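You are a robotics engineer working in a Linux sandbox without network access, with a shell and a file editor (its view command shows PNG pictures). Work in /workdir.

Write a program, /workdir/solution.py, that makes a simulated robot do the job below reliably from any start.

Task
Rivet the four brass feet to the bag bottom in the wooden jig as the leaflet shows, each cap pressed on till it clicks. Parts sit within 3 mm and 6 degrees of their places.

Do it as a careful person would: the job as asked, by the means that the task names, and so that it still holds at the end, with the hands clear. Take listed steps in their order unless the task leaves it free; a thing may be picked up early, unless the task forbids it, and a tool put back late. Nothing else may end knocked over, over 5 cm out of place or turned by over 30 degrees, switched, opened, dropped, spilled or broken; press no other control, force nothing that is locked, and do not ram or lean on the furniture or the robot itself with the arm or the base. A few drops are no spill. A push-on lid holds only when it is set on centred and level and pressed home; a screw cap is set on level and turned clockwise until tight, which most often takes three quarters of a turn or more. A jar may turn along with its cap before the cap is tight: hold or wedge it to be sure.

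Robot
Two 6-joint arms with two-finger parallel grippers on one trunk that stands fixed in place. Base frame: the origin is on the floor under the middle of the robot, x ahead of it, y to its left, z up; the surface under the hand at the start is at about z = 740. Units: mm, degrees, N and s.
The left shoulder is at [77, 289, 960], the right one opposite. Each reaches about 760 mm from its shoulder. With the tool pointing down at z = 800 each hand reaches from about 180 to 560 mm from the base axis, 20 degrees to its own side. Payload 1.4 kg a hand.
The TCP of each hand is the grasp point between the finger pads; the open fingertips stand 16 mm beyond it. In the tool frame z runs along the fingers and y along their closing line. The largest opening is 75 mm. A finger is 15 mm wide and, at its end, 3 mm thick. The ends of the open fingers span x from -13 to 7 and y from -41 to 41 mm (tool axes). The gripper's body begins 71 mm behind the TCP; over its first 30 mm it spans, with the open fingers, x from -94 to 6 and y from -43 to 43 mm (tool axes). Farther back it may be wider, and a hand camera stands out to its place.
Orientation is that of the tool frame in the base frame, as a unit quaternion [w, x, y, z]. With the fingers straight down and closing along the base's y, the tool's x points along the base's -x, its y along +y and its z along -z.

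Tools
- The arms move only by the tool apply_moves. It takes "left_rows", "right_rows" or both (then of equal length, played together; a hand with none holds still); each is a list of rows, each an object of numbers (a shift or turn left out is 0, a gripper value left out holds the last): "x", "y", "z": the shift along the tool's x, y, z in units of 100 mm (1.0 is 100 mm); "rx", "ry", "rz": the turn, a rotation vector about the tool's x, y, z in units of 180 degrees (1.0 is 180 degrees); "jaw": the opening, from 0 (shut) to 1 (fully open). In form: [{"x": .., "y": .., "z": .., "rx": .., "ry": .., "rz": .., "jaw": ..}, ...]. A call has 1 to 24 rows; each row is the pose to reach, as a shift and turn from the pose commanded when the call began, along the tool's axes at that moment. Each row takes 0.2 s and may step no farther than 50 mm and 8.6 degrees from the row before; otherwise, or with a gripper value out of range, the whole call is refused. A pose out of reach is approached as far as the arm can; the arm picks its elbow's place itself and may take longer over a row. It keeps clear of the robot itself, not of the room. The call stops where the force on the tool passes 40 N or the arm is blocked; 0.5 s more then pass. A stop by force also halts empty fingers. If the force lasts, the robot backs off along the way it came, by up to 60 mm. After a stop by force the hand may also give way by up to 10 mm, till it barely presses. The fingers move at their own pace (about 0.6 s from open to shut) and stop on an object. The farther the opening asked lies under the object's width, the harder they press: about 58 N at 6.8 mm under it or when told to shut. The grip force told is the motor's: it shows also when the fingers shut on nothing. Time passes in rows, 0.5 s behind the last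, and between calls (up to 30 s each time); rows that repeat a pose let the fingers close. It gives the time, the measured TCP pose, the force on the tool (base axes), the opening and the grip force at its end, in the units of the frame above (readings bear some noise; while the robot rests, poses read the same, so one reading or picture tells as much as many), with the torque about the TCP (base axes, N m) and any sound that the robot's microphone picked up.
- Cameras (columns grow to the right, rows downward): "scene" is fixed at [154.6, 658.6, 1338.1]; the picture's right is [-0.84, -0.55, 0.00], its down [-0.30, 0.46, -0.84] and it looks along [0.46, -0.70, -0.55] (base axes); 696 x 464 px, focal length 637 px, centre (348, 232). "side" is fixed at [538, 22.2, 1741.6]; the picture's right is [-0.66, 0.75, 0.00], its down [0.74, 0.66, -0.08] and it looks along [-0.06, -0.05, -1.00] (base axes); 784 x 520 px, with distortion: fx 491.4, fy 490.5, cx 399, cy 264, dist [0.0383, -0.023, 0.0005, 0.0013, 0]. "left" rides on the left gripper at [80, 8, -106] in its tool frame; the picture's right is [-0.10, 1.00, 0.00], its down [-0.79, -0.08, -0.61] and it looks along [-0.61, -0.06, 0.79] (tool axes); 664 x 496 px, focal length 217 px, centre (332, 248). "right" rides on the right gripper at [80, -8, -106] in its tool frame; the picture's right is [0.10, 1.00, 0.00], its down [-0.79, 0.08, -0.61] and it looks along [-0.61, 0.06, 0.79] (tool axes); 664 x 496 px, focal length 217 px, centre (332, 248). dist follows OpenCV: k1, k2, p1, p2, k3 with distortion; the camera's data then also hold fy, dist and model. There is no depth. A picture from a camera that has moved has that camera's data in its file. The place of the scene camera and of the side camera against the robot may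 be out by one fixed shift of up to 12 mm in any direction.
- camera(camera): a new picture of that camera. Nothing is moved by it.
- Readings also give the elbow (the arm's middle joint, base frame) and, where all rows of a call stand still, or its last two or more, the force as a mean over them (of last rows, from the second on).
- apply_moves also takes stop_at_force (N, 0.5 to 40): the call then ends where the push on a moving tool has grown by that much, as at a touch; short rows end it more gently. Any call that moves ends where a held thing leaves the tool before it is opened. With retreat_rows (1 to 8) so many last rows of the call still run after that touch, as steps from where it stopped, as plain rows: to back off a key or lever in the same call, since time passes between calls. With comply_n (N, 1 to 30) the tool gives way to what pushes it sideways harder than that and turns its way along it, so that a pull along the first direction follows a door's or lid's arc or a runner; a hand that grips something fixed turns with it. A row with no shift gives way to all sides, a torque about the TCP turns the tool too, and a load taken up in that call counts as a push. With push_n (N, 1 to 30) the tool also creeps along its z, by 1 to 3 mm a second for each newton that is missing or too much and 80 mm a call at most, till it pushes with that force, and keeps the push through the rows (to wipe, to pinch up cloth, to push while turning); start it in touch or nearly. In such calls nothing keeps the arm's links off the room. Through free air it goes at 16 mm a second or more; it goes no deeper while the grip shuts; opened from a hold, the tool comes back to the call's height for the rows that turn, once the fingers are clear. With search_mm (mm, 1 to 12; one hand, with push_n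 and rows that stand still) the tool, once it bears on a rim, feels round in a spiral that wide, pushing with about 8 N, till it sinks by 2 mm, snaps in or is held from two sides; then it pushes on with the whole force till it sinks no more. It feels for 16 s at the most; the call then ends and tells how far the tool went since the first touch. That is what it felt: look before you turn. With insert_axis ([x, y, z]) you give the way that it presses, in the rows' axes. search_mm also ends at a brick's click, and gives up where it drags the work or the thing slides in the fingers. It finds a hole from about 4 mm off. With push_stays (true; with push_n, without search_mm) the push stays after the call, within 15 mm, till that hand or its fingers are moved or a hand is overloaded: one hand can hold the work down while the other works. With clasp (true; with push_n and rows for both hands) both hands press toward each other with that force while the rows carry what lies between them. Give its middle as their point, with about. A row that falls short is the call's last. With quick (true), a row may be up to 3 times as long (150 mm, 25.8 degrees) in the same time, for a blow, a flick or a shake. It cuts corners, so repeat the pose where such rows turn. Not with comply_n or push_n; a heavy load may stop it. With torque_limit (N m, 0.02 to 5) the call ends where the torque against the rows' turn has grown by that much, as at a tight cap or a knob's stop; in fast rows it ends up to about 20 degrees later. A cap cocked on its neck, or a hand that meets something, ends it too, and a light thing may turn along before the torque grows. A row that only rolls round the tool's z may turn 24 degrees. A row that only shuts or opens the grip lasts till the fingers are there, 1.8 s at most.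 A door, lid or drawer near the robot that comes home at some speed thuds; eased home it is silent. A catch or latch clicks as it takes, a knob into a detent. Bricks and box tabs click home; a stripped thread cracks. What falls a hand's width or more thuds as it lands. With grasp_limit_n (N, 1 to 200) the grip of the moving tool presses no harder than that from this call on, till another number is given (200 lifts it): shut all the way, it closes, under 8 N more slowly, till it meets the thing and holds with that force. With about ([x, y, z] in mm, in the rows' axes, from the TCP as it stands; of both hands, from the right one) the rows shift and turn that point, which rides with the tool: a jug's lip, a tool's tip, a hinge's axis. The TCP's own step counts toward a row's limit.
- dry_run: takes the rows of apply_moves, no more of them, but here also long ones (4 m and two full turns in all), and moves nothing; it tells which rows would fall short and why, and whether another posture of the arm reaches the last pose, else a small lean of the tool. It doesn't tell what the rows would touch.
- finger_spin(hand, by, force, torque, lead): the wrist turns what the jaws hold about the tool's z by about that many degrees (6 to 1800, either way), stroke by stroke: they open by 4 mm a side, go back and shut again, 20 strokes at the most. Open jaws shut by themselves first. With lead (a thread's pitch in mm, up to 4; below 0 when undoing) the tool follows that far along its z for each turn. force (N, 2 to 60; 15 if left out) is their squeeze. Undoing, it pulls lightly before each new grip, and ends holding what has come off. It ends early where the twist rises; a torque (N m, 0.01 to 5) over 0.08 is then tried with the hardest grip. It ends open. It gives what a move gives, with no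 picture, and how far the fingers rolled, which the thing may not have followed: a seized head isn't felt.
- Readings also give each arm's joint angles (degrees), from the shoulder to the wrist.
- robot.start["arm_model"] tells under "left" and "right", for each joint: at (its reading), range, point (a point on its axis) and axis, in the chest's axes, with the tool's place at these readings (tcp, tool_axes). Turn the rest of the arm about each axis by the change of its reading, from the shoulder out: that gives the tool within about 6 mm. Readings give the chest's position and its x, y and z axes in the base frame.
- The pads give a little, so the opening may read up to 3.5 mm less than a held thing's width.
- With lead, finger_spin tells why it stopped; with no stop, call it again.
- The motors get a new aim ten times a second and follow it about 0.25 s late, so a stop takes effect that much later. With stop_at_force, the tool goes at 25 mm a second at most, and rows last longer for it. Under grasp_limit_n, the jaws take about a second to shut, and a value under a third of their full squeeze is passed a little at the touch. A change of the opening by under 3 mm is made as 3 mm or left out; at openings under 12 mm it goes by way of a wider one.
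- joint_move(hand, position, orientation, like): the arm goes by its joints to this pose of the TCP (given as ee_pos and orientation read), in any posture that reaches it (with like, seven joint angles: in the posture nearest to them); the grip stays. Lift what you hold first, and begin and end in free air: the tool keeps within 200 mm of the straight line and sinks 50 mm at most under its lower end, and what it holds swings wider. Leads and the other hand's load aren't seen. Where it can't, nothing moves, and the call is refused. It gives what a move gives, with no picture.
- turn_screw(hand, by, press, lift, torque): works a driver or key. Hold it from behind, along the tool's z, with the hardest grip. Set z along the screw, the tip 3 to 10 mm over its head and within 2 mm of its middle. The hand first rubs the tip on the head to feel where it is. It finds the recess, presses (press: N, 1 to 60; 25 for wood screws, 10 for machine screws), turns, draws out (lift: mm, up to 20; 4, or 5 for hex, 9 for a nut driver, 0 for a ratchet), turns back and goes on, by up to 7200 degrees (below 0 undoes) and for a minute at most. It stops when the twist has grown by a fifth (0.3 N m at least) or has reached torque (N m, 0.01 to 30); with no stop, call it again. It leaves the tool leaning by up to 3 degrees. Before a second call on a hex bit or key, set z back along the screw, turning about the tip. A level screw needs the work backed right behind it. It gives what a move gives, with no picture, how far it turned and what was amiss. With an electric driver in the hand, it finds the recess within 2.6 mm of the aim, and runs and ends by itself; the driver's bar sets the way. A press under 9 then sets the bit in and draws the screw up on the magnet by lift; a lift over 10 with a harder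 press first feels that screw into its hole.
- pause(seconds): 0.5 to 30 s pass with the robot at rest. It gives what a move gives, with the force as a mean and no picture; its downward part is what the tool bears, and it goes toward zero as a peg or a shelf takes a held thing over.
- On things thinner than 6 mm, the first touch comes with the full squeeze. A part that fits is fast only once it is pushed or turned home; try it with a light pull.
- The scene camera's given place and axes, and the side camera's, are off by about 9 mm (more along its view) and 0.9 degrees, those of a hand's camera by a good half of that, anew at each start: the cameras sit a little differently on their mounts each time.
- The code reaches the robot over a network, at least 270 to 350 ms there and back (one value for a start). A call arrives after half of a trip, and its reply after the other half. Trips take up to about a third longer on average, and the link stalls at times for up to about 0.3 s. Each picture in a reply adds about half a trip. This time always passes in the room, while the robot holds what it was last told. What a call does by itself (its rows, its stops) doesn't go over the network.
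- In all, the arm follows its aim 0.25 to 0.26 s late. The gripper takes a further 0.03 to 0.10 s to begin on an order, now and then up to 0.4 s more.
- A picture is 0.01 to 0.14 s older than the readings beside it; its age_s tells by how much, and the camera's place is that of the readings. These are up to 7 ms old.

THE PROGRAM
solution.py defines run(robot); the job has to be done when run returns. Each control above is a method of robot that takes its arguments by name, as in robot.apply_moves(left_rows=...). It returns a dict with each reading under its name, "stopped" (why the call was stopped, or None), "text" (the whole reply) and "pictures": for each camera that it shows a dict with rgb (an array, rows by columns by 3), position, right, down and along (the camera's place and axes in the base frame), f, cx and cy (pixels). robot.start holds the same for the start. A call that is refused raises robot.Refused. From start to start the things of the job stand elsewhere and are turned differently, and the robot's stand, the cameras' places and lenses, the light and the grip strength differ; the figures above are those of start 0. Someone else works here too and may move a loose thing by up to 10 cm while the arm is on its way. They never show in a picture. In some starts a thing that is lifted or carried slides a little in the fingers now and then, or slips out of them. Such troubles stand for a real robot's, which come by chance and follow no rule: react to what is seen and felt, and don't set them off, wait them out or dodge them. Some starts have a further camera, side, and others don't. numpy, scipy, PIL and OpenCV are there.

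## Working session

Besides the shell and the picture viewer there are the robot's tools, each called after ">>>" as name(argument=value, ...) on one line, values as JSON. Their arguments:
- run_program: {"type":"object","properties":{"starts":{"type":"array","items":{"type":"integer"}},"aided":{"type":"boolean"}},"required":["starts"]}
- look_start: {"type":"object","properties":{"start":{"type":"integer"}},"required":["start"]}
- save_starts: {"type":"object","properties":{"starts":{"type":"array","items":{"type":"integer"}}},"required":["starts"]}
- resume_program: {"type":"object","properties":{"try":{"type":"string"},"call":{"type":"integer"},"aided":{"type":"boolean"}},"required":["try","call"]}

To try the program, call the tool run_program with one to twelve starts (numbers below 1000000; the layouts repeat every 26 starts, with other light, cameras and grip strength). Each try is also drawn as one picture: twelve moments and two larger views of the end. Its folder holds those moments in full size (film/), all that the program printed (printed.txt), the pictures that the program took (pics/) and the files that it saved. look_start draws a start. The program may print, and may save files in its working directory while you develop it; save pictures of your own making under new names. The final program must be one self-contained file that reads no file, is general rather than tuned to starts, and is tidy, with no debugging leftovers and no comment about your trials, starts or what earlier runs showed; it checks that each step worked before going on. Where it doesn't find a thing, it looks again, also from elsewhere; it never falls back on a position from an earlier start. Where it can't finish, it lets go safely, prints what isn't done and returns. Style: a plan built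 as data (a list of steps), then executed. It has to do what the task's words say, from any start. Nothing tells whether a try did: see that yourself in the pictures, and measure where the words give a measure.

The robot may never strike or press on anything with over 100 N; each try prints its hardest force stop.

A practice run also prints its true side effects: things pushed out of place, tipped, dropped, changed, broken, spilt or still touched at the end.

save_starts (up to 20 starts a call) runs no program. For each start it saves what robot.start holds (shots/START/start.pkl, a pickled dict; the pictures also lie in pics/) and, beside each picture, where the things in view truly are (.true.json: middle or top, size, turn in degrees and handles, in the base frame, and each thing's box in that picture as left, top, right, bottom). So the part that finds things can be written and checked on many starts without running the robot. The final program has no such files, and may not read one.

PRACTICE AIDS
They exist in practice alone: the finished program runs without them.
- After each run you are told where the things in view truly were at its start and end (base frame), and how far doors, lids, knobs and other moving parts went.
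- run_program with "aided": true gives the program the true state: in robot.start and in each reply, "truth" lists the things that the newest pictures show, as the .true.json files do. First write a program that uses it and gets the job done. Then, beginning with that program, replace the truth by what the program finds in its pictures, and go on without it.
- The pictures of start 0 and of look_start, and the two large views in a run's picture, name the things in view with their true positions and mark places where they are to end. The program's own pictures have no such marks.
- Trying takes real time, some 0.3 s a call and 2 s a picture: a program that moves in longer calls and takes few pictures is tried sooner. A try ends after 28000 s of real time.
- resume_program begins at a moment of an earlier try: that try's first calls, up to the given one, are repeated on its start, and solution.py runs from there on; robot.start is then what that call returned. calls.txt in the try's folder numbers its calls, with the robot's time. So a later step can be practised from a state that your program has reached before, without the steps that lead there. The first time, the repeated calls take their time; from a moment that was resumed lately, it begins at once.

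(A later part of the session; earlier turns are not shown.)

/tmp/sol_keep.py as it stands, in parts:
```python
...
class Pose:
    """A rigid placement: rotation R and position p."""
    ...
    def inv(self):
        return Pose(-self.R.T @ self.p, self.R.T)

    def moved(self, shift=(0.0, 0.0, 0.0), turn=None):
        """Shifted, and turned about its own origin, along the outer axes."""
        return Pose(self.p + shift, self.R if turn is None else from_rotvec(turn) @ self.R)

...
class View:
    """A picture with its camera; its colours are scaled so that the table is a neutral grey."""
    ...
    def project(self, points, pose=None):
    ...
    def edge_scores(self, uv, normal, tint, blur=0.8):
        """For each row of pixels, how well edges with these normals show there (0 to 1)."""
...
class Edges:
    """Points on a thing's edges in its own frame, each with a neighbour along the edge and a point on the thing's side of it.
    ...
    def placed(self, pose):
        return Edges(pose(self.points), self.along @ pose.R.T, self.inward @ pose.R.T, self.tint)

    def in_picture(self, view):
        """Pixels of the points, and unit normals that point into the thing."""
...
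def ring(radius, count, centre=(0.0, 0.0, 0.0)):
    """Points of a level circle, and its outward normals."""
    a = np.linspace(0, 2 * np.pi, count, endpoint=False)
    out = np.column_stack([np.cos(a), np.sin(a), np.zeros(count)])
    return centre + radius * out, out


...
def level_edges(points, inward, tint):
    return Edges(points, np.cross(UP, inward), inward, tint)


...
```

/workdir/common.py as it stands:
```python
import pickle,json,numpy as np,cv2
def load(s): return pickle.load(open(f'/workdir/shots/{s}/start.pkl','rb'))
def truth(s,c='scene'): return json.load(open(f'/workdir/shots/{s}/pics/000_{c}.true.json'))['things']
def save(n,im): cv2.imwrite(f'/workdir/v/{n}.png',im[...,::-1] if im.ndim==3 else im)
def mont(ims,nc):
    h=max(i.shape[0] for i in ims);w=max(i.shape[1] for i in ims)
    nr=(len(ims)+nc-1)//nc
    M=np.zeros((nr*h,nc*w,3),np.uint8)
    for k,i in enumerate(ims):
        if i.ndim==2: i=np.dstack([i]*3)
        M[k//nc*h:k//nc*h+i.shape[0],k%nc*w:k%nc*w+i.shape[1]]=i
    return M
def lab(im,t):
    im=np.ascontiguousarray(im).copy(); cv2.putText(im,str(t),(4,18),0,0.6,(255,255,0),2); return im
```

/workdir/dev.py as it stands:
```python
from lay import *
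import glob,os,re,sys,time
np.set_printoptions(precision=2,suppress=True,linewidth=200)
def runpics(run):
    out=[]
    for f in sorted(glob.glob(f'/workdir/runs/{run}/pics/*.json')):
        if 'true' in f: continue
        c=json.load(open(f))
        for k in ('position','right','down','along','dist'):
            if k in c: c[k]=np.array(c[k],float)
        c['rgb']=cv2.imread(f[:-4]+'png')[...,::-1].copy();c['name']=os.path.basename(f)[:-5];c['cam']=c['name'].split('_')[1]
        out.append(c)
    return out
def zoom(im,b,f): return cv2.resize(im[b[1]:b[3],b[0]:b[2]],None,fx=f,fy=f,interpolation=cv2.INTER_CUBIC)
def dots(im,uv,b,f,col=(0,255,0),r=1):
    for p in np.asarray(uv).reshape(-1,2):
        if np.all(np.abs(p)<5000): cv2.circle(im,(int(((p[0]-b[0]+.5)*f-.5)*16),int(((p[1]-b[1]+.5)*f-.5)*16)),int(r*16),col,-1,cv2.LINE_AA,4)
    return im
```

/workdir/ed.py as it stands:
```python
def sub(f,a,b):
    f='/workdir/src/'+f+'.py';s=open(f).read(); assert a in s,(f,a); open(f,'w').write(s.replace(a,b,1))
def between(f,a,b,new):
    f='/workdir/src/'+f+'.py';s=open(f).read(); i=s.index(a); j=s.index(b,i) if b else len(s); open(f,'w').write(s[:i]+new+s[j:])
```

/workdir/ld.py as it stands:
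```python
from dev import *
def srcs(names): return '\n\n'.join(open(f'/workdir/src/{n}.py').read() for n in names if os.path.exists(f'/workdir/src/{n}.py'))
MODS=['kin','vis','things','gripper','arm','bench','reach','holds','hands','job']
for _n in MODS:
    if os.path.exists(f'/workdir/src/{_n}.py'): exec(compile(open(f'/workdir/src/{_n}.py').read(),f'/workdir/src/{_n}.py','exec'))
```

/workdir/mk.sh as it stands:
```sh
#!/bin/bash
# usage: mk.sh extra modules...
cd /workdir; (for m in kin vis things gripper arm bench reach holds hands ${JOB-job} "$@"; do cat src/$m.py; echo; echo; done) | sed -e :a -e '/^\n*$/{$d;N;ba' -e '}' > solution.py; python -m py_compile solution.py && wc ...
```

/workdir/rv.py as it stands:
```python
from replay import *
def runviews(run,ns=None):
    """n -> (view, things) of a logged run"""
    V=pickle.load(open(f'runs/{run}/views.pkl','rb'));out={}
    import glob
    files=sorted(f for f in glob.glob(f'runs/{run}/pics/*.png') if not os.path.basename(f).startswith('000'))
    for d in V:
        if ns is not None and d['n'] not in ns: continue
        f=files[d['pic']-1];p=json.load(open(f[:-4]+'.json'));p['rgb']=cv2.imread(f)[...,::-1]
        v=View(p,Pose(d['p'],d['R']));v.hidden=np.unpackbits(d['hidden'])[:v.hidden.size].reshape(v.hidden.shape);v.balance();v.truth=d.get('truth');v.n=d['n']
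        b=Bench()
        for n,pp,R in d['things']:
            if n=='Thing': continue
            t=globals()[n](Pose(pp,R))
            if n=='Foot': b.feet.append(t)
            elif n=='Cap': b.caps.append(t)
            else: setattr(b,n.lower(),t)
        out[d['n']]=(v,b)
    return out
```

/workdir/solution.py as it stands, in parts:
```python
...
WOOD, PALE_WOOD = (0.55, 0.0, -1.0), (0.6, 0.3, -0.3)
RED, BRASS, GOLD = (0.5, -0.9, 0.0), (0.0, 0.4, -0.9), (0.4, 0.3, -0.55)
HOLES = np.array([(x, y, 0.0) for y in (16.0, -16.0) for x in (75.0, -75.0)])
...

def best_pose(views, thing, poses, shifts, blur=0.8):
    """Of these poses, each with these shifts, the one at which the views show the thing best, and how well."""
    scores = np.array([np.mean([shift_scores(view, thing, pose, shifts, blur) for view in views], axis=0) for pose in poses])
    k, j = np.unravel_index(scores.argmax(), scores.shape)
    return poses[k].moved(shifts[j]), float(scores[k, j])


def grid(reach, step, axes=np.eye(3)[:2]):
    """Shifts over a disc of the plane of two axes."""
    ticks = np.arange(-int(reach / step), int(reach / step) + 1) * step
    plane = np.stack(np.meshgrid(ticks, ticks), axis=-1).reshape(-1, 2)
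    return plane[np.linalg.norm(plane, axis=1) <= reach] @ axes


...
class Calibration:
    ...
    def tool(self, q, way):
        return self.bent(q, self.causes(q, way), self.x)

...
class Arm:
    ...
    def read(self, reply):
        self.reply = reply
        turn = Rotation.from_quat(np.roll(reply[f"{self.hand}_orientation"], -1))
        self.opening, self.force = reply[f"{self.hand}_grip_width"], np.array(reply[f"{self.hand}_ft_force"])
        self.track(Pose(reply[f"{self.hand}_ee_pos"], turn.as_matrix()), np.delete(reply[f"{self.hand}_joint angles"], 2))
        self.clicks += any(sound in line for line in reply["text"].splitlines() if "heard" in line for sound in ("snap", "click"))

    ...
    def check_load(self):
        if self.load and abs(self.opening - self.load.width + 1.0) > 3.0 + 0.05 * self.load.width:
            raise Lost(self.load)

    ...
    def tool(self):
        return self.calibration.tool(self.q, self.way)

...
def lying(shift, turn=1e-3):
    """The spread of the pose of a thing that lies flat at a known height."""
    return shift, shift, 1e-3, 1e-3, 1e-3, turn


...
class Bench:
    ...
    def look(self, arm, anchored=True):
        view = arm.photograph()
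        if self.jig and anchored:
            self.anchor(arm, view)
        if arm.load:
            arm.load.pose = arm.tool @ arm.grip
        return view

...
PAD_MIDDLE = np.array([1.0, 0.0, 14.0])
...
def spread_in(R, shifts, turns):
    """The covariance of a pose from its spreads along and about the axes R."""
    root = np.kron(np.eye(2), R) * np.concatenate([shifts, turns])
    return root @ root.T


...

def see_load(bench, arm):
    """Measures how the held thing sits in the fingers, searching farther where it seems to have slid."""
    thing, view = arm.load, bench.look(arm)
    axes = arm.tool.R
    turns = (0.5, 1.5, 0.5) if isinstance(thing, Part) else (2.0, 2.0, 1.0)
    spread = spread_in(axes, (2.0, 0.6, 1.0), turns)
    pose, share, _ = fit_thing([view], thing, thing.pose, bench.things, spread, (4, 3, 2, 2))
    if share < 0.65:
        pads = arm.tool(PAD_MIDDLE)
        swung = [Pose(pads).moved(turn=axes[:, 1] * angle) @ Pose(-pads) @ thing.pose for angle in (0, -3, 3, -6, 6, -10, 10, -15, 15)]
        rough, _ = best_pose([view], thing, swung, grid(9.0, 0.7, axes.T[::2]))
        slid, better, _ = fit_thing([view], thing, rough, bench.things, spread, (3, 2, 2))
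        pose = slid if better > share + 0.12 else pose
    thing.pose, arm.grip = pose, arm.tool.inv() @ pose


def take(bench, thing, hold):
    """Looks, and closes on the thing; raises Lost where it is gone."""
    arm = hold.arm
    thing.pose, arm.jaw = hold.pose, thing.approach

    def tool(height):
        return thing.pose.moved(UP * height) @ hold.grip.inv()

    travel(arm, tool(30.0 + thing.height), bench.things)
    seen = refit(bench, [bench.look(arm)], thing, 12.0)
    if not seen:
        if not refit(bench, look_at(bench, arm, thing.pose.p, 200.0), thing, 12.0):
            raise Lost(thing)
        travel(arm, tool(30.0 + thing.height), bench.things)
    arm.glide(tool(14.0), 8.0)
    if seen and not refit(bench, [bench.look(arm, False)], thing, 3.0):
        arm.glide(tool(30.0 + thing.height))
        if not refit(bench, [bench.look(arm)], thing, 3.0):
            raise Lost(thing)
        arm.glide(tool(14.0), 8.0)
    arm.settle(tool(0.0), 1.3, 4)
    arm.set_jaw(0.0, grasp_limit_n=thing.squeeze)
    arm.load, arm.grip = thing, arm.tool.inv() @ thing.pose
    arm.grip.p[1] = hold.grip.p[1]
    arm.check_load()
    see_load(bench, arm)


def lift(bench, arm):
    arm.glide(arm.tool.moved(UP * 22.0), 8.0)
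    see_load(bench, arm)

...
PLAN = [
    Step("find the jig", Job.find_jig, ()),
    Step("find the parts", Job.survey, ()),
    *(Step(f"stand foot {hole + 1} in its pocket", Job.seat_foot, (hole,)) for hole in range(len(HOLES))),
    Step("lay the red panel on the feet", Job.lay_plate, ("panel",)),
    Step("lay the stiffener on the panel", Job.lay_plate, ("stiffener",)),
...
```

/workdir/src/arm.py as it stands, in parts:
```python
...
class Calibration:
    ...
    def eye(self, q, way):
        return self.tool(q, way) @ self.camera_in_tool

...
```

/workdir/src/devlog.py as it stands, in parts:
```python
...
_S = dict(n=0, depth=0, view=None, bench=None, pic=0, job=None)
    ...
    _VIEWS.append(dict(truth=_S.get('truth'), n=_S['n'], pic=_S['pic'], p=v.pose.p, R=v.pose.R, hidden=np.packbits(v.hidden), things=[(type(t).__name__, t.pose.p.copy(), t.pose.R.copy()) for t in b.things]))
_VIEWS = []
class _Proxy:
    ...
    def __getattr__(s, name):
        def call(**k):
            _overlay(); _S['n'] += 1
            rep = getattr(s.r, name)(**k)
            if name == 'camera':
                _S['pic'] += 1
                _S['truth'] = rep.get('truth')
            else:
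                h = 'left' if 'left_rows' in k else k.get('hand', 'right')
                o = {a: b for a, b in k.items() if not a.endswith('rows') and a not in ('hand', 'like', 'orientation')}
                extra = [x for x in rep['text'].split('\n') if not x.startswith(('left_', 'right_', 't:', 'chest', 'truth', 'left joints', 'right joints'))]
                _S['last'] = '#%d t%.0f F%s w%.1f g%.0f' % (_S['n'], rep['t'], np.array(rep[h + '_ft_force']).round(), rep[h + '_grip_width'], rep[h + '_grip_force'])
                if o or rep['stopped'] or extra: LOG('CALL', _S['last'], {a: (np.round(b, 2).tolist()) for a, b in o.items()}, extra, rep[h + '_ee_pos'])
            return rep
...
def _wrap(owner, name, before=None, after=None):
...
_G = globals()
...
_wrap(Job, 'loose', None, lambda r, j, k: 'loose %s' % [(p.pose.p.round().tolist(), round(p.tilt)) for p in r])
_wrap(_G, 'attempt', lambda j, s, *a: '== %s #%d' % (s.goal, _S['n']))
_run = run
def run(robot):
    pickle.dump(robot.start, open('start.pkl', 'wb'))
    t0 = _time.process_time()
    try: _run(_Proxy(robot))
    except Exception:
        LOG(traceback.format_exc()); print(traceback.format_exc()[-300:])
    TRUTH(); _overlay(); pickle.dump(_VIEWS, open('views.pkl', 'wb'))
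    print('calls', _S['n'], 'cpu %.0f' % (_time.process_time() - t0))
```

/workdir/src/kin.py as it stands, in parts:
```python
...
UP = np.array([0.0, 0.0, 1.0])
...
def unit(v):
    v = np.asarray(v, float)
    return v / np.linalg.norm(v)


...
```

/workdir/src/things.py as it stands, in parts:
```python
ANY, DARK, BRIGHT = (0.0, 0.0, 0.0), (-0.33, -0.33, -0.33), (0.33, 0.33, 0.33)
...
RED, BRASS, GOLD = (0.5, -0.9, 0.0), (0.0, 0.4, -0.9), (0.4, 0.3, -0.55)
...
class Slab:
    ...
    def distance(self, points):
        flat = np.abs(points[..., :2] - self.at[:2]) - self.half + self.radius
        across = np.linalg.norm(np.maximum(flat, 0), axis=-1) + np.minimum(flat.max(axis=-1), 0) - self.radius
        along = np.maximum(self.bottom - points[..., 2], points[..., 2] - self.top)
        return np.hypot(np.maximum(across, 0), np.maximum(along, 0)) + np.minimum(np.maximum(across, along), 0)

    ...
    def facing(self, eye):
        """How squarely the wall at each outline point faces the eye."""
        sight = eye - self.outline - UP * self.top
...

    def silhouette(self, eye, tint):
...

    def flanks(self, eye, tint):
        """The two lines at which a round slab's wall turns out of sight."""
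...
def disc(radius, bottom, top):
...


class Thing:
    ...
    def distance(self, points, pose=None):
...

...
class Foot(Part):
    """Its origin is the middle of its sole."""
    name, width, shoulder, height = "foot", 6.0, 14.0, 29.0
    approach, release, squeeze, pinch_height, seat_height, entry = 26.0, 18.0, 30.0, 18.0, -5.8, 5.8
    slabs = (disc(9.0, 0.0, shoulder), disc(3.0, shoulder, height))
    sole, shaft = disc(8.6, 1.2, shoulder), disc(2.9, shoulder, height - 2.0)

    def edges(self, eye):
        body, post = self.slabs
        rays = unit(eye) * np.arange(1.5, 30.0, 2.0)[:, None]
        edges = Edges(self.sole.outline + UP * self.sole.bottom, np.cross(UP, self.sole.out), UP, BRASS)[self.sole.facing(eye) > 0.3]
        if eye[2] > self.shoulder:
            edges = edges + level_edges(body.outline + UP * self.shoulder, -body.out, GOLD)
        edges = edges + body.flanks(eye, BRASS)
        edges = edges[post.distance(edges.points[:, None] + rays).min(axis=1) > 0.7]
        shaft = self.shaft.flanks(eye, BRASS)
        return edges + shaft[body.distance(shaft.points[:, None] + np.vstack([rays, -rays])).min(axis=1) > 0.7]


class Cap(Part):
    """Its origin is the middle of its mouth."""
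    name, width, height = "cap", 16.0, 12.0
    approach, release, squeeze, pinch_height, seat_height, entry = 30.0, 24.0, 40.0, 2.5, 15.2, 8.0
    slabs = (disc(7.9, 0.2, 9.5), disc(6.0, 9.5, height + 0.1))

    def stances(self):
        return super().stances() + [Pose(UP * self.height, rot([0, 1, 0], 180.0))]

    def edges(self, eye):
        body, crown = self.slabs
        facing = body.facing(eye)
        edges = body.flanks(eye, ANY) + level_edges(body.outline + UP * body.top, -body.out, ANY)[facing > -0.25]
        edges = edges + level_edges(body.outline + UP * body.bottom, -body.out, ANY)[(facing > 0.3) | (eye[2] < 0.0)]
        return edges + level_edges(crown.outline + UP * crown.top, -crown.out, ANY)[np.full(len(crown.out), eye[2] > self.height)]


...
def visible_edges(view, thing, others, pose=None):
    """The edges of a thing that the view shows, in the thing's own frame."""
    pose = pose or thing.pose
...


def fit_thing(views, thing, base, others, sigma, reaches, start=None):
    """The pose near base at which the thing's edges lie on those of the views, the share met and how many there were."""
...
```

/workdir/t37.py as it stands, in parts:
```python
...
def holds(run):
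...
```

View /workdir/v/m.png

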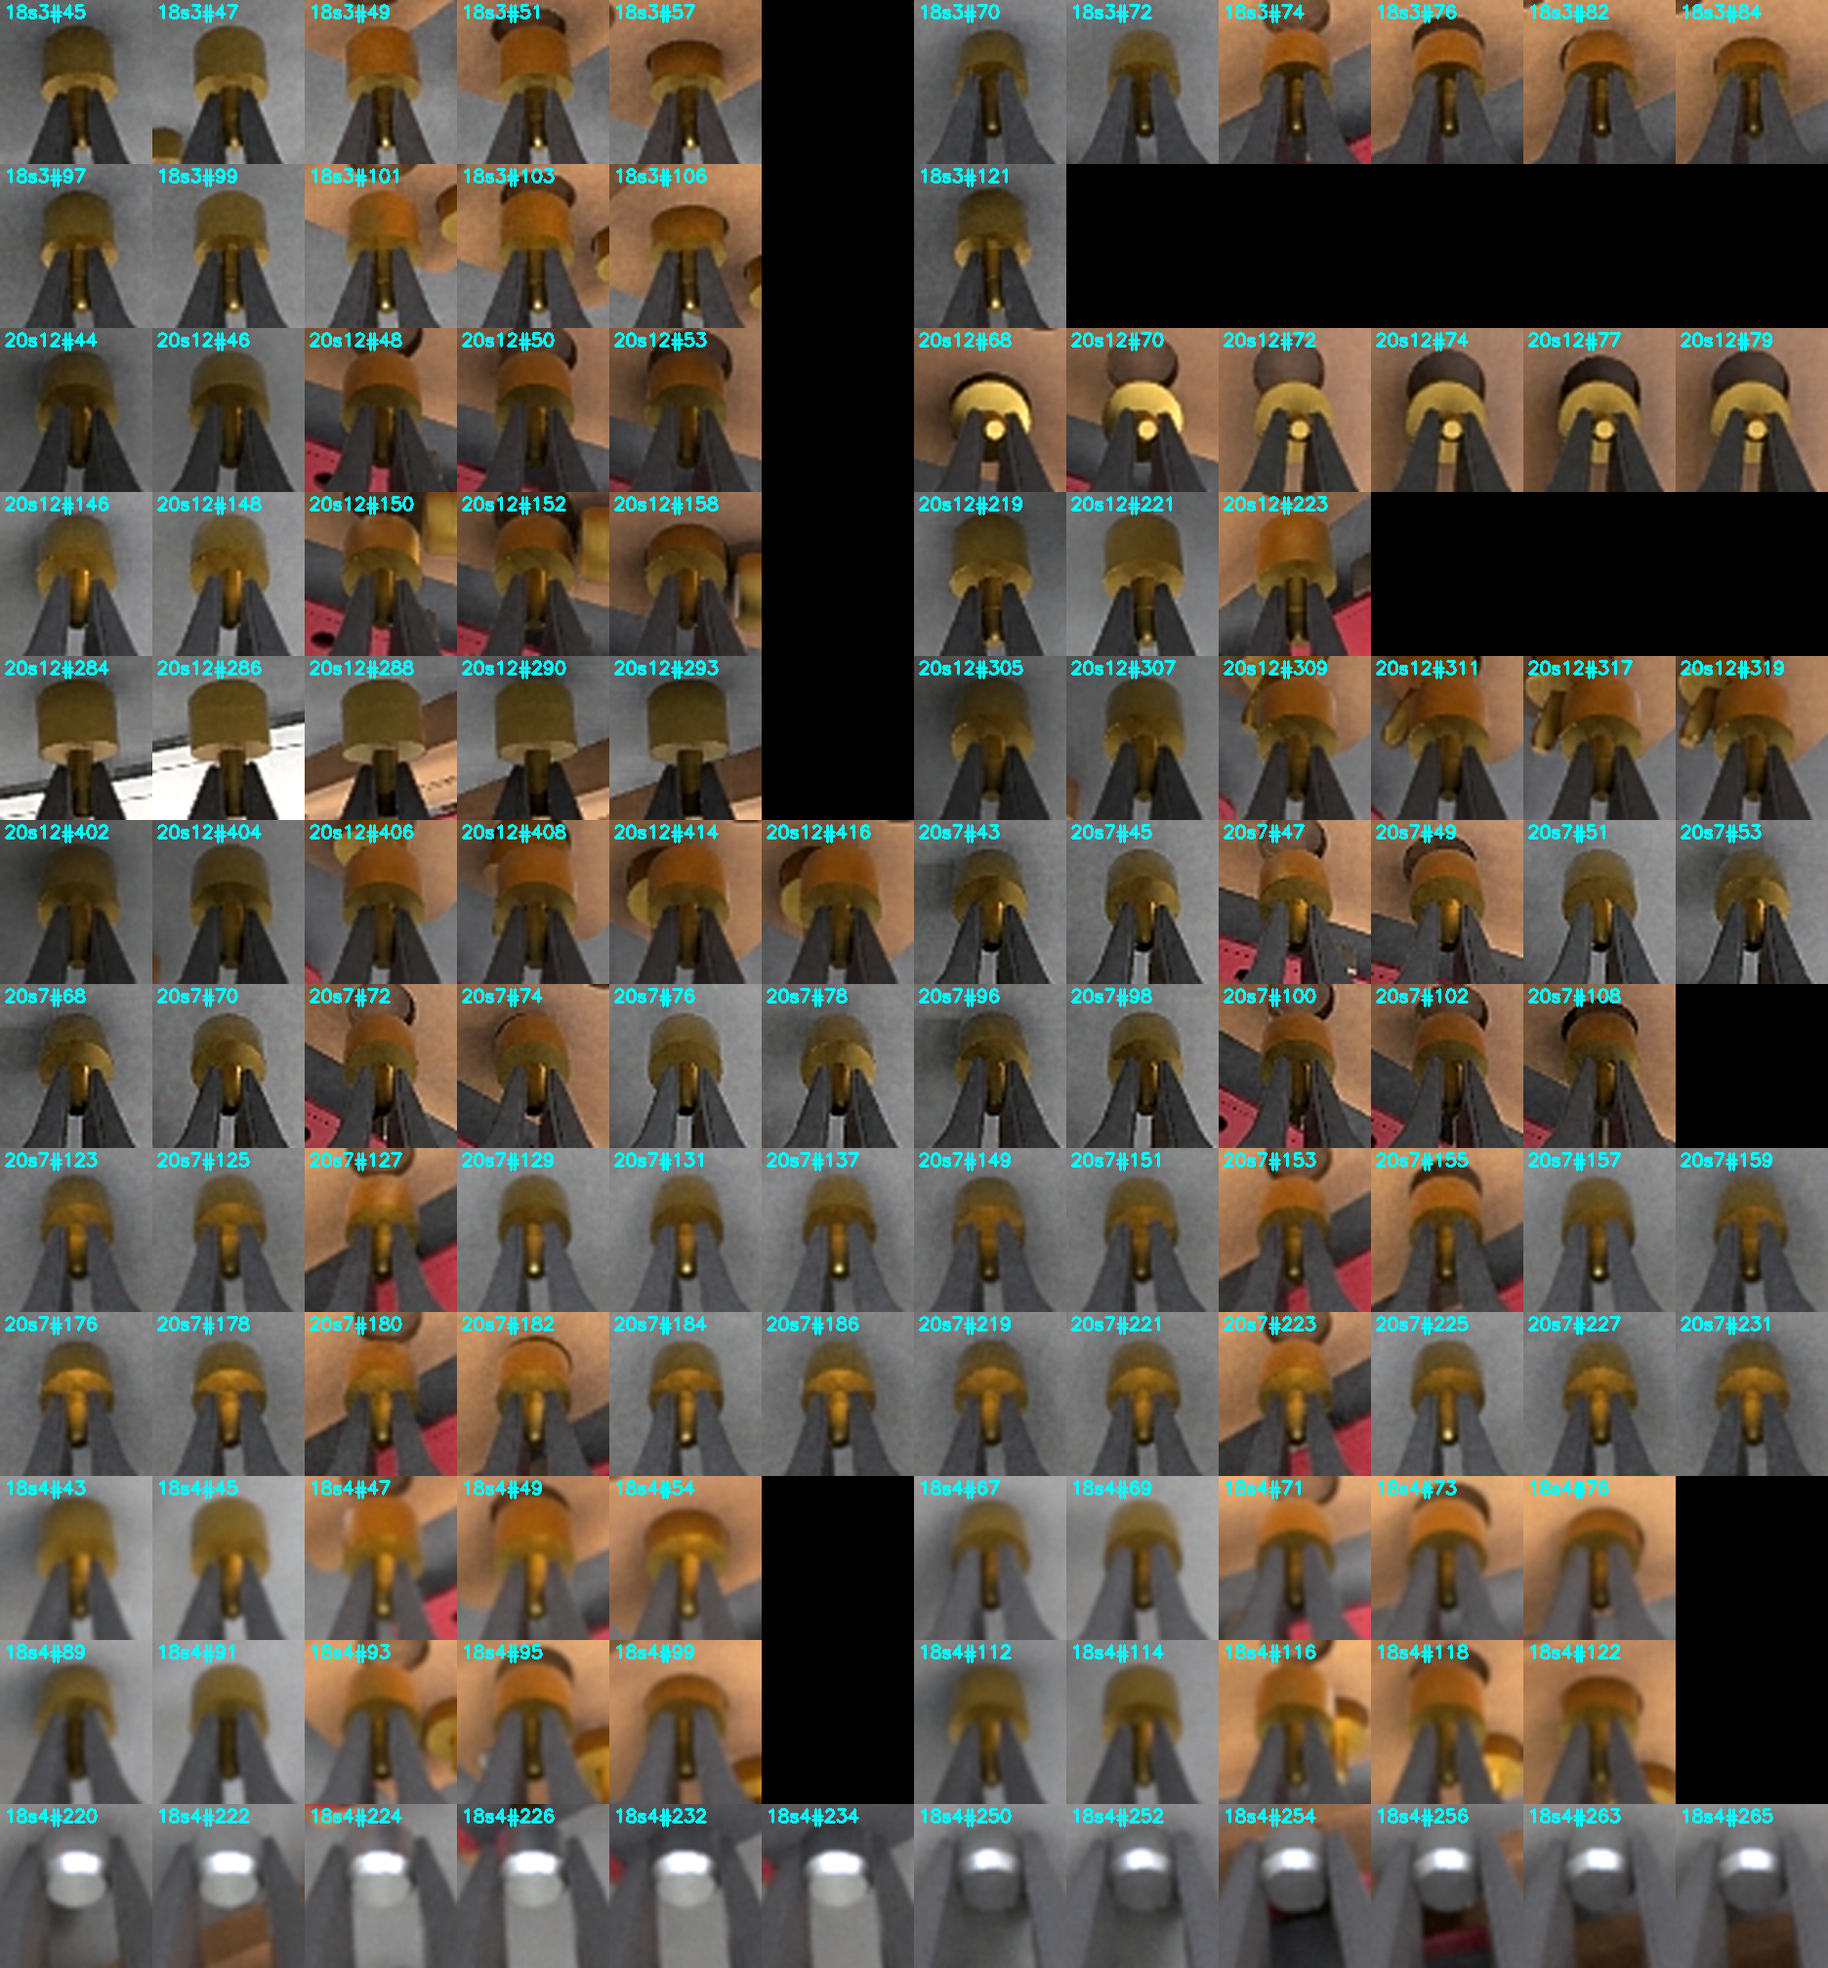

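```bash
cd /workdir; python - <<'E'
from ed import *
between('things','    sole, shaft = disc(8.6','class Cap(Part)','''    sole, shaft = disc(8.6, 1.2, shoulder), disc(2.9, shoulder, height - 2.0)
    tip, tip_radius = UP * (height - 2.7), 2.7

    def edges(self, eye):
        body, post = self.slabs
        sight = unit(eye)
        rays = sight * np.arange(1.5, 30.0, 2.0)[:, None]
        sole, rim = self.sole.silhouette(eye, BRASS), body.silhouette(eye, BRASS)
        edges = sole[sole.points[:, 2] < 5.0] + rim[rim.points[:, 2] > 5.0] + body.flanks(eye, BRASS)
        if eye[2] > self.shoulder:
            edges = edges + level_edges(body.outline + UP * self.shoulder, -body.out, ANY)[body.facing(eye) > 0.3]
        out = ring(1.0, 12)[0] @ np.linalg.svd(sight[None])[2][::-1]
        stem = self.shaft.flanks(eye, BRASS) + Edges(self.tip + self.tip_radius * out, np.cross(sight, out), -out, BRASS)[out[:, 2] > 0.1]
        return (edges[post.distance(edges.points[:, None] + np.vstack([rays, -rays])).min(axis=1) > 0.7]
                + stem[body.distance(stem.points[:, None] + np.vstack([rays, -rays])).min(axis=1) > 0.7])


''')
E
cat > t39.py <<'E'
from t37 import *
from common import mont,lab
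import sys
DATA=[]
for run in ['014_start12','014_start14','014_start2','018_start10','018_start3','018_start4','019_start2','019_start3','020_start12','020_start3','020_start7']:
    H=[h for h in holds(run) if h[1] in('foot','cap')]
    V=runviews(run,set(n for h in H for n in h[2]))
    for h in H:
        if h[2][0] not in V: continue
        v,b=V[h[2][0]]
        t=min(b.feet if h[1]=='foot' else b.caps,key=lambda t:np.linalg.norm(v.project(t.pose.p[None])[0]-(335,215))+np.linalg.norm(t.pose.p-v.pose.p))
        rel=v.pose.inv()@t.pose
        fr=[]
        for n in h[2][:4]:
            if n not in V: continue
            w=V[n][0];fr.append((n,w.image[150:330,250:420].copy(),w.hidden[150:330,250:420].copy(),w.f,w.centre-(250,150),w.pose.p,w.pose.R))
        DATA.append((run,h[1],rel.p,rel.R,fr))
pickle.dump(DATA,open('held.pkl','wb'));print(len(DATA))
E
OMP_NUM_THREADS=1 python t39.py
cat > t40.py <<'E'
from ld import *
from common import mont,lab
DATA=pickle.load(open('held.pkl','rb'))
def mk(f):
    v=View.__new__(View);n,v.image,v.hidden,v.f,v.centre,p,R=f;v.pose=Pose(p,R);v.dist=None;v.slopes={};v.n=n;return v
def draw(v,t,pose,s=''):
    e=visible_edges(v,t,[],pose).placed(pose);uv=v.project(e.points);c=np.rint(uv.mean(0)).astype(int)
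    im=cv2.resize(np.clip(v.image[c[1]-24:c[1]+28,c[0]-22:c[0]+22]*1.3,0,255).astype(np.uint8)[...,::-1].copy(),None,fx=5,fy=5,interpolation=cv2.INTER_CUBIC)
    for p,ti in zip(uv,e.tint): cv2.circle(im,(int(((p[0]-c[0]+22+.5)*5-.5)*16),int(((p[1]-c[1]+24+.5)*5-.5)*16)),20,(0,255,0) if ti.any() else (255,255,0),-1,cv2.LINE_AA,4)
    return lab(im,s)
if __name__=='__main__':
  ims=[]
  for run,kind,p,R,fr in DATA[::3]:
    for f in fr[1::2]:
        v=mk(f);t=(Foot if kind=='foot' else Cap)(v.pose@Pose(p,R))
        pose,share,n=fit_thing([v],t,t.pose,[],np.full(6,1e-2),(2,2))
        ims.append(draw(v,t,t.pose,f'{run[1:3]}s{run[9:]}#{v.n} {share:.2f}'))
  cv2.imwrite('v/m.png',mont(ims,8))
E
OMP_NUM_THREADS=1 python t40.py
```

```text
49
```

View /workdir/v/m.png

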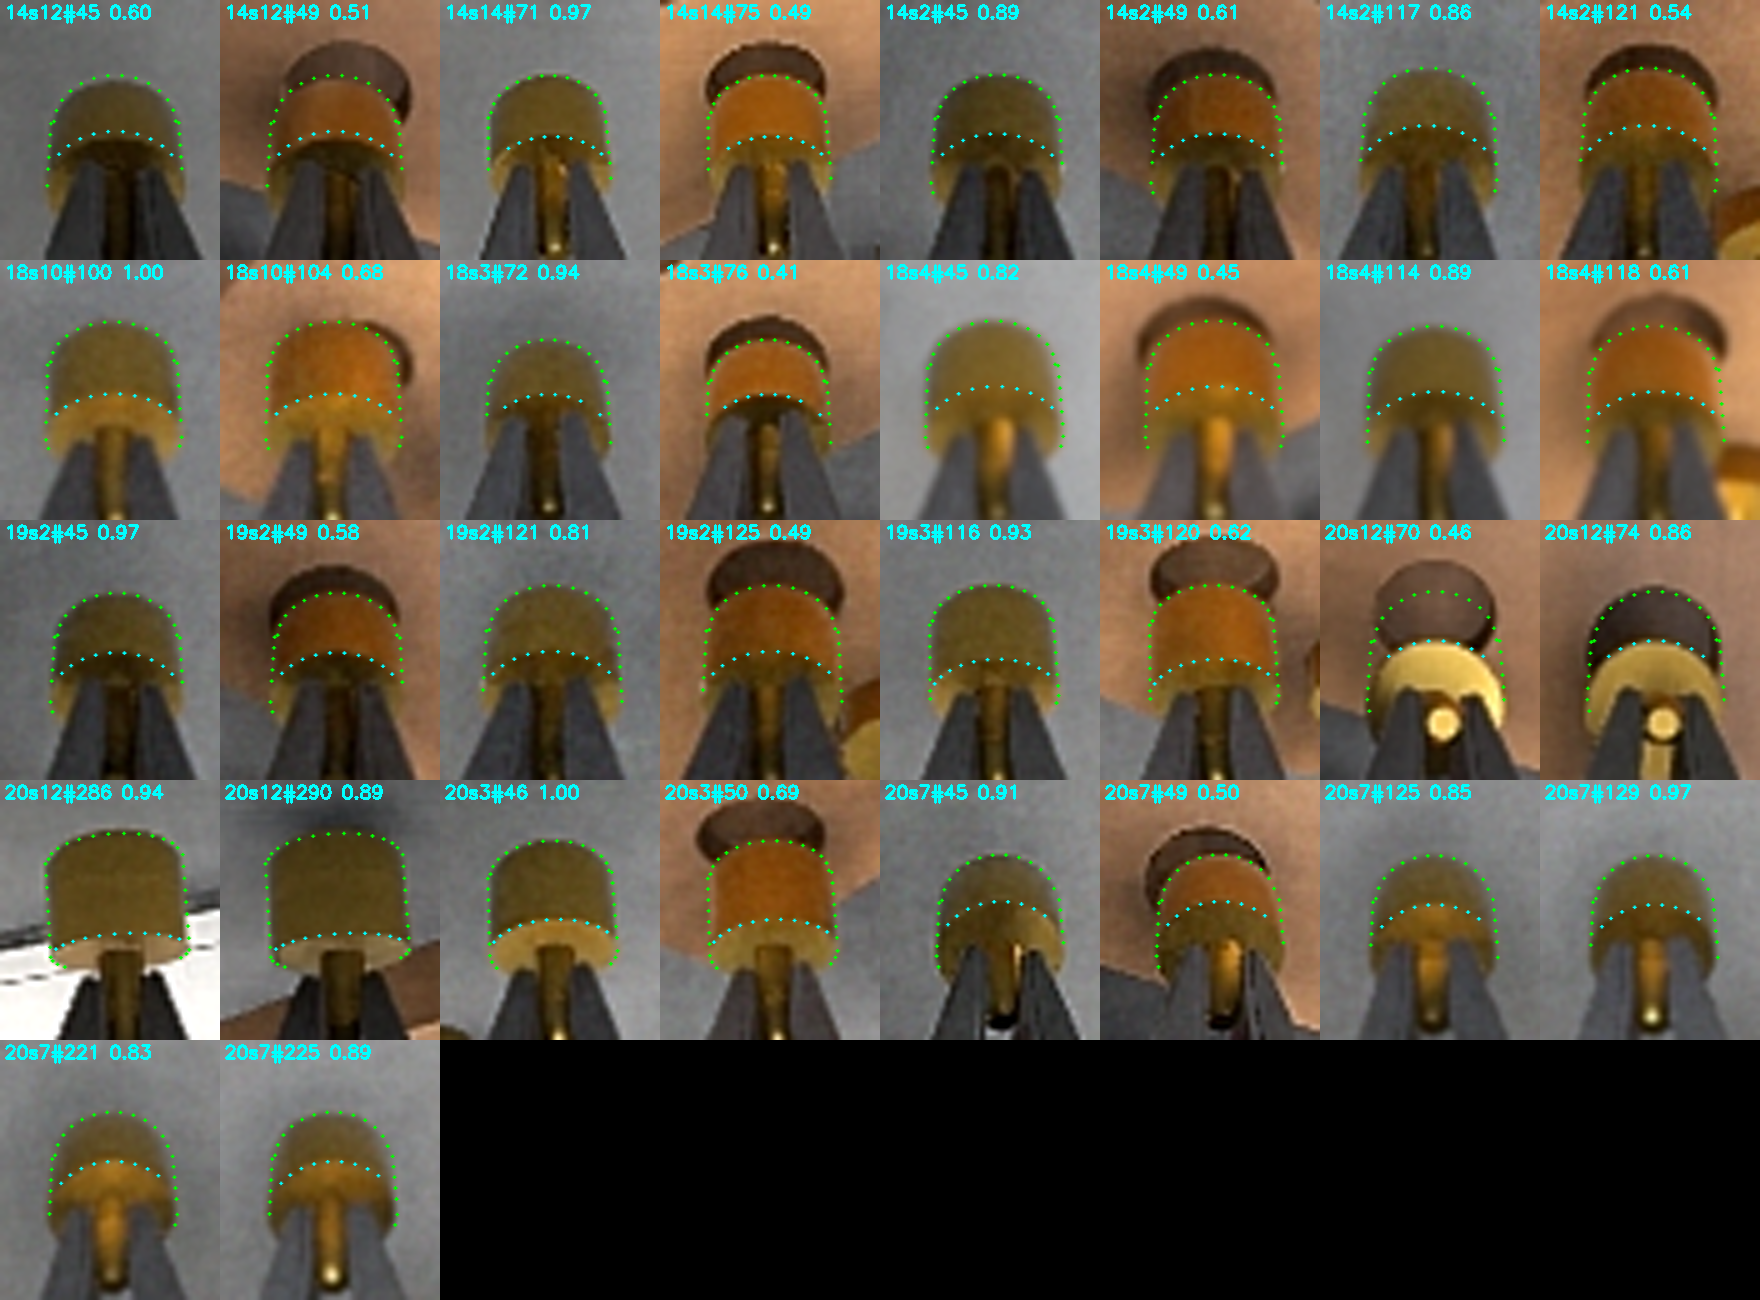

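```bash
cd /workdir; cat > t41.py <<'E'
from t40 import *
import sys
def evidence(v,t,pose,blur=0.8):
    e=visible_edges(v,t,[],pose).placed(pose)
    if not len(e): return 0
    uv,nm=e.in_picture(v)
    return (v.edge_scores(uv[None],nm,e.tint,blur)[0]-BASE)*len(e)
for tint in [(0,0.4,-0.9),(0.25,0.3,-0.8),(0.15,0.45,-0.9),(0.35,0.35,-0.9)]:
  BRASS=tint
  for BASE in (0.3,):
    res={'foot':[],'cap':[]}
    for run,kind,p,R,fr in DATA:
        if run=='020_start12' and fr[0][0]==68: continue
        for f in fr[1:]:
            v=mk(f);t=(Foot if kind=='foot' else Cap)(v.pose@Pose(p,R))
            ds=np.arange(-10,11,1.0)
            sc=np.array([evidence(v,t,t.pose.moved(-UP*d)) for d in ds])
            near=np.abs(ds)<=2
            res[kind].append((sc[near].max(),sc[~near].max(),ds[sc.argmax()],sc[10]))
    for k,r in res.items():
        r=np.array(r);m=r[:,0]-r[:,1]
        print(tint,k,len(r),'true',np.percentile(r[:,0],[0,10,50]).round(1),'margin',np.percentile(m,[0,5,20,50]).round(1),'argmax',np.unique(r[:,2],return_counts=True))
E
OMP_NUM_THREADS=1 python t41.py
```

```text
(0, 0.4, -0.9) foot 134 true [ 0.7  6.2 13.8] margin [-3.9 -1.   1.7  6.1] argmax (array([-5., -4., -3., -2., -1.,  0.,  1.,  3.,  5.,  6.,  7.,  8.,  9., 10.]), array([ 1,  1,  1,  7, 28, 82,  6,  1,  1,  2,  1,  1,  1,  1]))
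(0, 0.4, -0.9) cap 6 true [ 8.9  9.  10. ] margin [3.6 3.8 4.1 6.1] argmax (array([0.]), array([6]))
(0.25, 0.3, -0.8) foot 134 true [ 0.7  6.2 13.8] margin [-3.9 -1.   1.7  6.1] argmax (array([-5., -4., -3., -2., -1.,  0.,  1.,  3.,  5.,  6.,  7.,  8.,  9., 10.]), array([ 1,  1,  1,  7, 28, 82,  6,  1,  1,  2,  1,  1,  1,  1]))
(0.25, 0.3, -0.8) cap 6 true [ 8.9  9.  10. ] margin [3.6 3.8 4.1 6.1] argmax (array([0.]), array([6]))
(0.15, 0.45, -0.9) foot 134 true [ 0.7  6.2 13.8] margin [-3.9 -1.   1.7  6.1] argmax (array([-5., -4., -3., -2., -1.,  0.,  1.,  3.,  5.,  6.,  7.,  8.,  9., 10.]), array([ 1,  1,  1,  7, 28, 82,  6,  1,  1,  2,  1,  1,  1,  1]))
(0.15, 0.45, -0.9) cap 6 true [ 8.9  9.  10. ] margin [3.6 3.8 4.1 6.1] argmax (array([0.]), array([6]))
(0.35, 0.35, -0.9) foot 134 true [ 0.7  6.2 13.8] margin [-3.9 -1.   1.7  6.1] argmax (array([-5., -4., -3., -2., -1.,  0.,  1.,  3.,  5.,  6.,  7.,  8.,  9., 10.]), array([ 1,  1,  1,  7, 28, 82,  6,  1,  1,  2,  1,  1,  1,  1]))
(0.35, 0.35, -0.9) cap 6 true [ 8.9  9.  10. ] margin [3.6 3.8 4.1 6.1] argmax (array([0.]), array([6]))
```

```bash
cd /workdir; sed -i 's/^from t40 import \*/from t40 import *\nimport ld/; s/^  BRASS=tint/  ld.BRASS=tint/' t41.py; sed -i "s/for tint in \[.*/for tint in [(0,0.4,-0.9),(0.25,0.3,-0.8),(0.15,0.45,-0.9),(0.35,0.35,-0.9),(0.2,0.7,-1.0),(0.0,0.8,-1.0),(0,0,0)]:/; s/for k,r in res.items():/for k,r in list(res.items())[:1]:/; s/,'argmax'.*/)/" t41.py; OMP_NUM_THREADS=1 python t41.py
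```

```text
(0, 0.4, -0.9) foot 134 true [ 0.7  6.2 13.8] margin [-3.9 -1.   1.7  6.1]
(0.25, 0.3, -0.8) foot 134 true [ 1.6  7.7 14. ] margin [0.9 2.6 5.6 7.5]
(0.15, 0.45, -0.9) foot 134 true [ 1.6  7.9 14.3] margin [0.4 2.  4.6 7.1]
(0.35, 0.35, -0.9) foot 134 true [ 2.2  9.  15. ] margin [2.1 3.3 5.7 7.9]
(0.2, 0.7, -1.0) foot 134 true [ 1.8  8.5 14.6] margin [2.2 3.5 5.3 7.9]
(0.0, 0.8, -1.0) foot 134 true [ 1.1  8.1 14. ] margin [1.5 2.4 5.1 7.4]
(0, 0, 0) foot 134 true [ 3.1  9.6 14.8] margin [-2.9  1.5  4.4  7.7]
```

```bash
cd /workdir; python - <<'E'
from ed import *
sub('things','RED, BRASS, GOLD = (0.5, -0.9, 0.0), (0.0, 0.4, -0.9), (0.4, 0.3, -0.55)','RED, BRASS = (0.5, -0.9, 0.0), (0.3, 0.5, -0.95)')
sub('things','def best_pose(','''def evidence(view, thing, others, pose):
    """How many more of the thing's edge points the view shows at a pose than chance would."""
    edges = visible_edges(view, thing, others, pose).placed(pose)
    if not len(edges):
        return 0.0
    uv, normal = edges.in_picture(view)
    return (view.edge_scores(uv[None], normal, edges.tint)[0] - 0.3) * len(edges)


def best_pose(''')
between('hands','def see_load(','def take(','''def see_load(bench, arm):
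    """Looks whether the held thing has slid or swung in the fingers, and measures how it sits there now."""
    thing, view = arm.load, bench.look(arm)
    axes, pads = arm.tool.R, arm.tool(PAD_MIDDLE)
    swung = [Pose(pads).moved(turn=axes[:, 1] * angle) @ Pose(-pads) @ thing.pose for angle in (0, -4, 4, -8, 8, -13, 13, -20, 20)]
    if isinstance(thing, Part):
        options = [(evidence(view, thing, [], pose.moved(-UP * drop)) - 0.1 * k, pose.moved(-UP * drop))
                   for k, pose in enumerate(swung) for drop in range(-3, 11)]
        score, slid = max(options, key=lambda option: option[0])
        if score > max(score for score, _ in options[1:6]) + 4.0:
            thing.pose = fit_thing([view], thing, slid, [], spread_in(axes, (0.5, 0.3, 1.0), (0.3, 2.0, 0.3)), (2, 2))[0]
    else:
        spread = spread_in(axes, (2.0, 0.6, 1.0), (2.0, 2.0, 1.0))
        pose, share, _ = fit_thing([view], thing, thing.pose, bench.things, spread, (4, 3, 2, 2))
        if share < 0.65:
            rough, _ = best_pose([view], thing, swung, grid(12.0, 1.0, axes.T[::2]))
            slid, better, _ = fit_thing([view], thing, rough, bench.things, spread, (3, 2, 2))
            pose = slid if better > share + 0.15 else pose
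        thing.pose = pose
    arm.grip = arm.tool.inv() @ thing.pose


''')
sub('hands','''    arm.check_load()
    see_load(bench, arm)
''','''    arm.check_load()
    spread = spread_in(arm.tool.R, (1.5, 0.4, 0.8), (0.3, 0.3, 1.0)) if isinstance(thing, Part) else lying(2.0, 2.0)
    view = bench.look(arm)
    pose, share, _ = fit_thing([view], thing, thing.pose, bench.things, spread, (3, 2, 2))
    if share > 0.5:
        thing.pose, arm.grip = pose, arm.tool.inv() @ pose
''')
s=open('src/devlog.py').read()
s=s.replace("""                h = 'left' if""","""                _WR.append((_S['n'], name, {a: b for a, b in k.items() if not a.endswith('rows')}, {a: b for a, b in rep.items() if a.startswith(('left_', 'right_'))}, [(a.hand, a.aim.p, a.aim.R) for a in _S['job'].arms], k.get('left_rows', [0])[-1], k.get('right_rows', [0])[-1]))
                h = 'left' if""")
s=s.replace("_VIEWS = []","_VIEWS = []; _WR = []")
s=s.replace("_wrap(_G, 'attempt', lambda j, s, *a: '== %s #%d' % (s.goal, _S['n']))","""import sys as _sys, types as _types, base64 as _b64
_M = _sys.modules['solmod'] = _types.ModuleType('solmod')
for _k, _v in list(_G.items()):
    if isinstance(_v, type) and _v.__module__ == Pose.__module__ and _k != 'Pose' : _v.__module__ = 'solmod'; setattr(_M, _k, _v)
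Pose.__module__ = 'solmod'; _M.Pose = Pose
def _save(j, s):
    keep = [(a.robot, a.reply) for a in j.arms]
    for a in j.arms: a.robot, a.reply = None, {k: v for k, v in a.reply.items() if k not in ('pictures', 'truth')}
    pickle.dump((j, PLAN.index(s)), open('state_%d.pkl' % _S['n'], 'wb'))
    for a, k in zip(j.arms, keep): a.robot, a.reply = k
def _begin(j, s, *a):
    _S['job'] = j; _S['step'] = s; _save(j, s)
    return '== %s #%d' % (s.goal, _S['n'])
_wrap(_G, 'attempt', _begin)
_wrap(Job, 'recover', None, lambda r, j, t: _save(j, _S['step']))""")
s=s.replace("""    try: _run(_Proxy(robot))""","""    proxy = _Proxy(robot)
    if 'RESUME' in _G:
        job, first = pickle.loads(_b64.b64decode(RESUME))
        for a in job.arms: a.robot = proxy
        _G['Job'] = lambda robot: job
        PLAN[:] = PLAN[first:] if not STEPS else PLAN[first:first + STEPS] + PLAN[-1:]
        _S['n'] = FIRST_CALL
    try: _run(proxy)""")
s=s.replace("pickle.dump(_VIEWS, open('views.pkl', 'wb'))","pickle.dump(_VIEWS, open('views.pkl', 'wb')); pickle.dump(_WR, open('wrench.pkl', 'wb'))")
open('src/devlog.py','w').write(s)
E
cat > res.sh <<'E'
#!/bin/bash
# usage: res.sh run call [steps] -> solution.py that resumes from that state
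cd /workdir; python - "$@" <<'P'
import sys,base64
open('src/resume.py','w').write('RESUME = %r\nFIRST_CALL = %s\nSTEPS = %s\n'%(base64.b64encode(open(f'runs/{sys.argv[1]}/state_{sys.argv[2]}.pkl','rb').read()).decode(),sys.argv[2],(sys.argv[3:]or[0])[0]))
P
./mk.sh devlog resume
E
chmod +x res.sh; ./mk.sh devlog; head -12 runs/020_start3/calls.txt; sed -n 124,128p runs/020_start3/calls.txt | cut -c1-200
```

```text
1931 solution.py
1 3.0 s apply_moves
2 7.1 s apply_moves
3 7.4 s camera
4 10.7 s apply_moves
5 11.0 s camera
6 14.4 s apply_moves
7 14.7 s camera
8 19.9 s apply_moves
9 20.2 s camera
10 24.3 s apply_moves
11 24.7 s camera
12 27.3 s apply_moves
124 243.7 s apply_moves
125 244.0 s camera
126 249.2 s apply_moves
127 250.6 s apply_moves
128 252.2 s apply_moves
```

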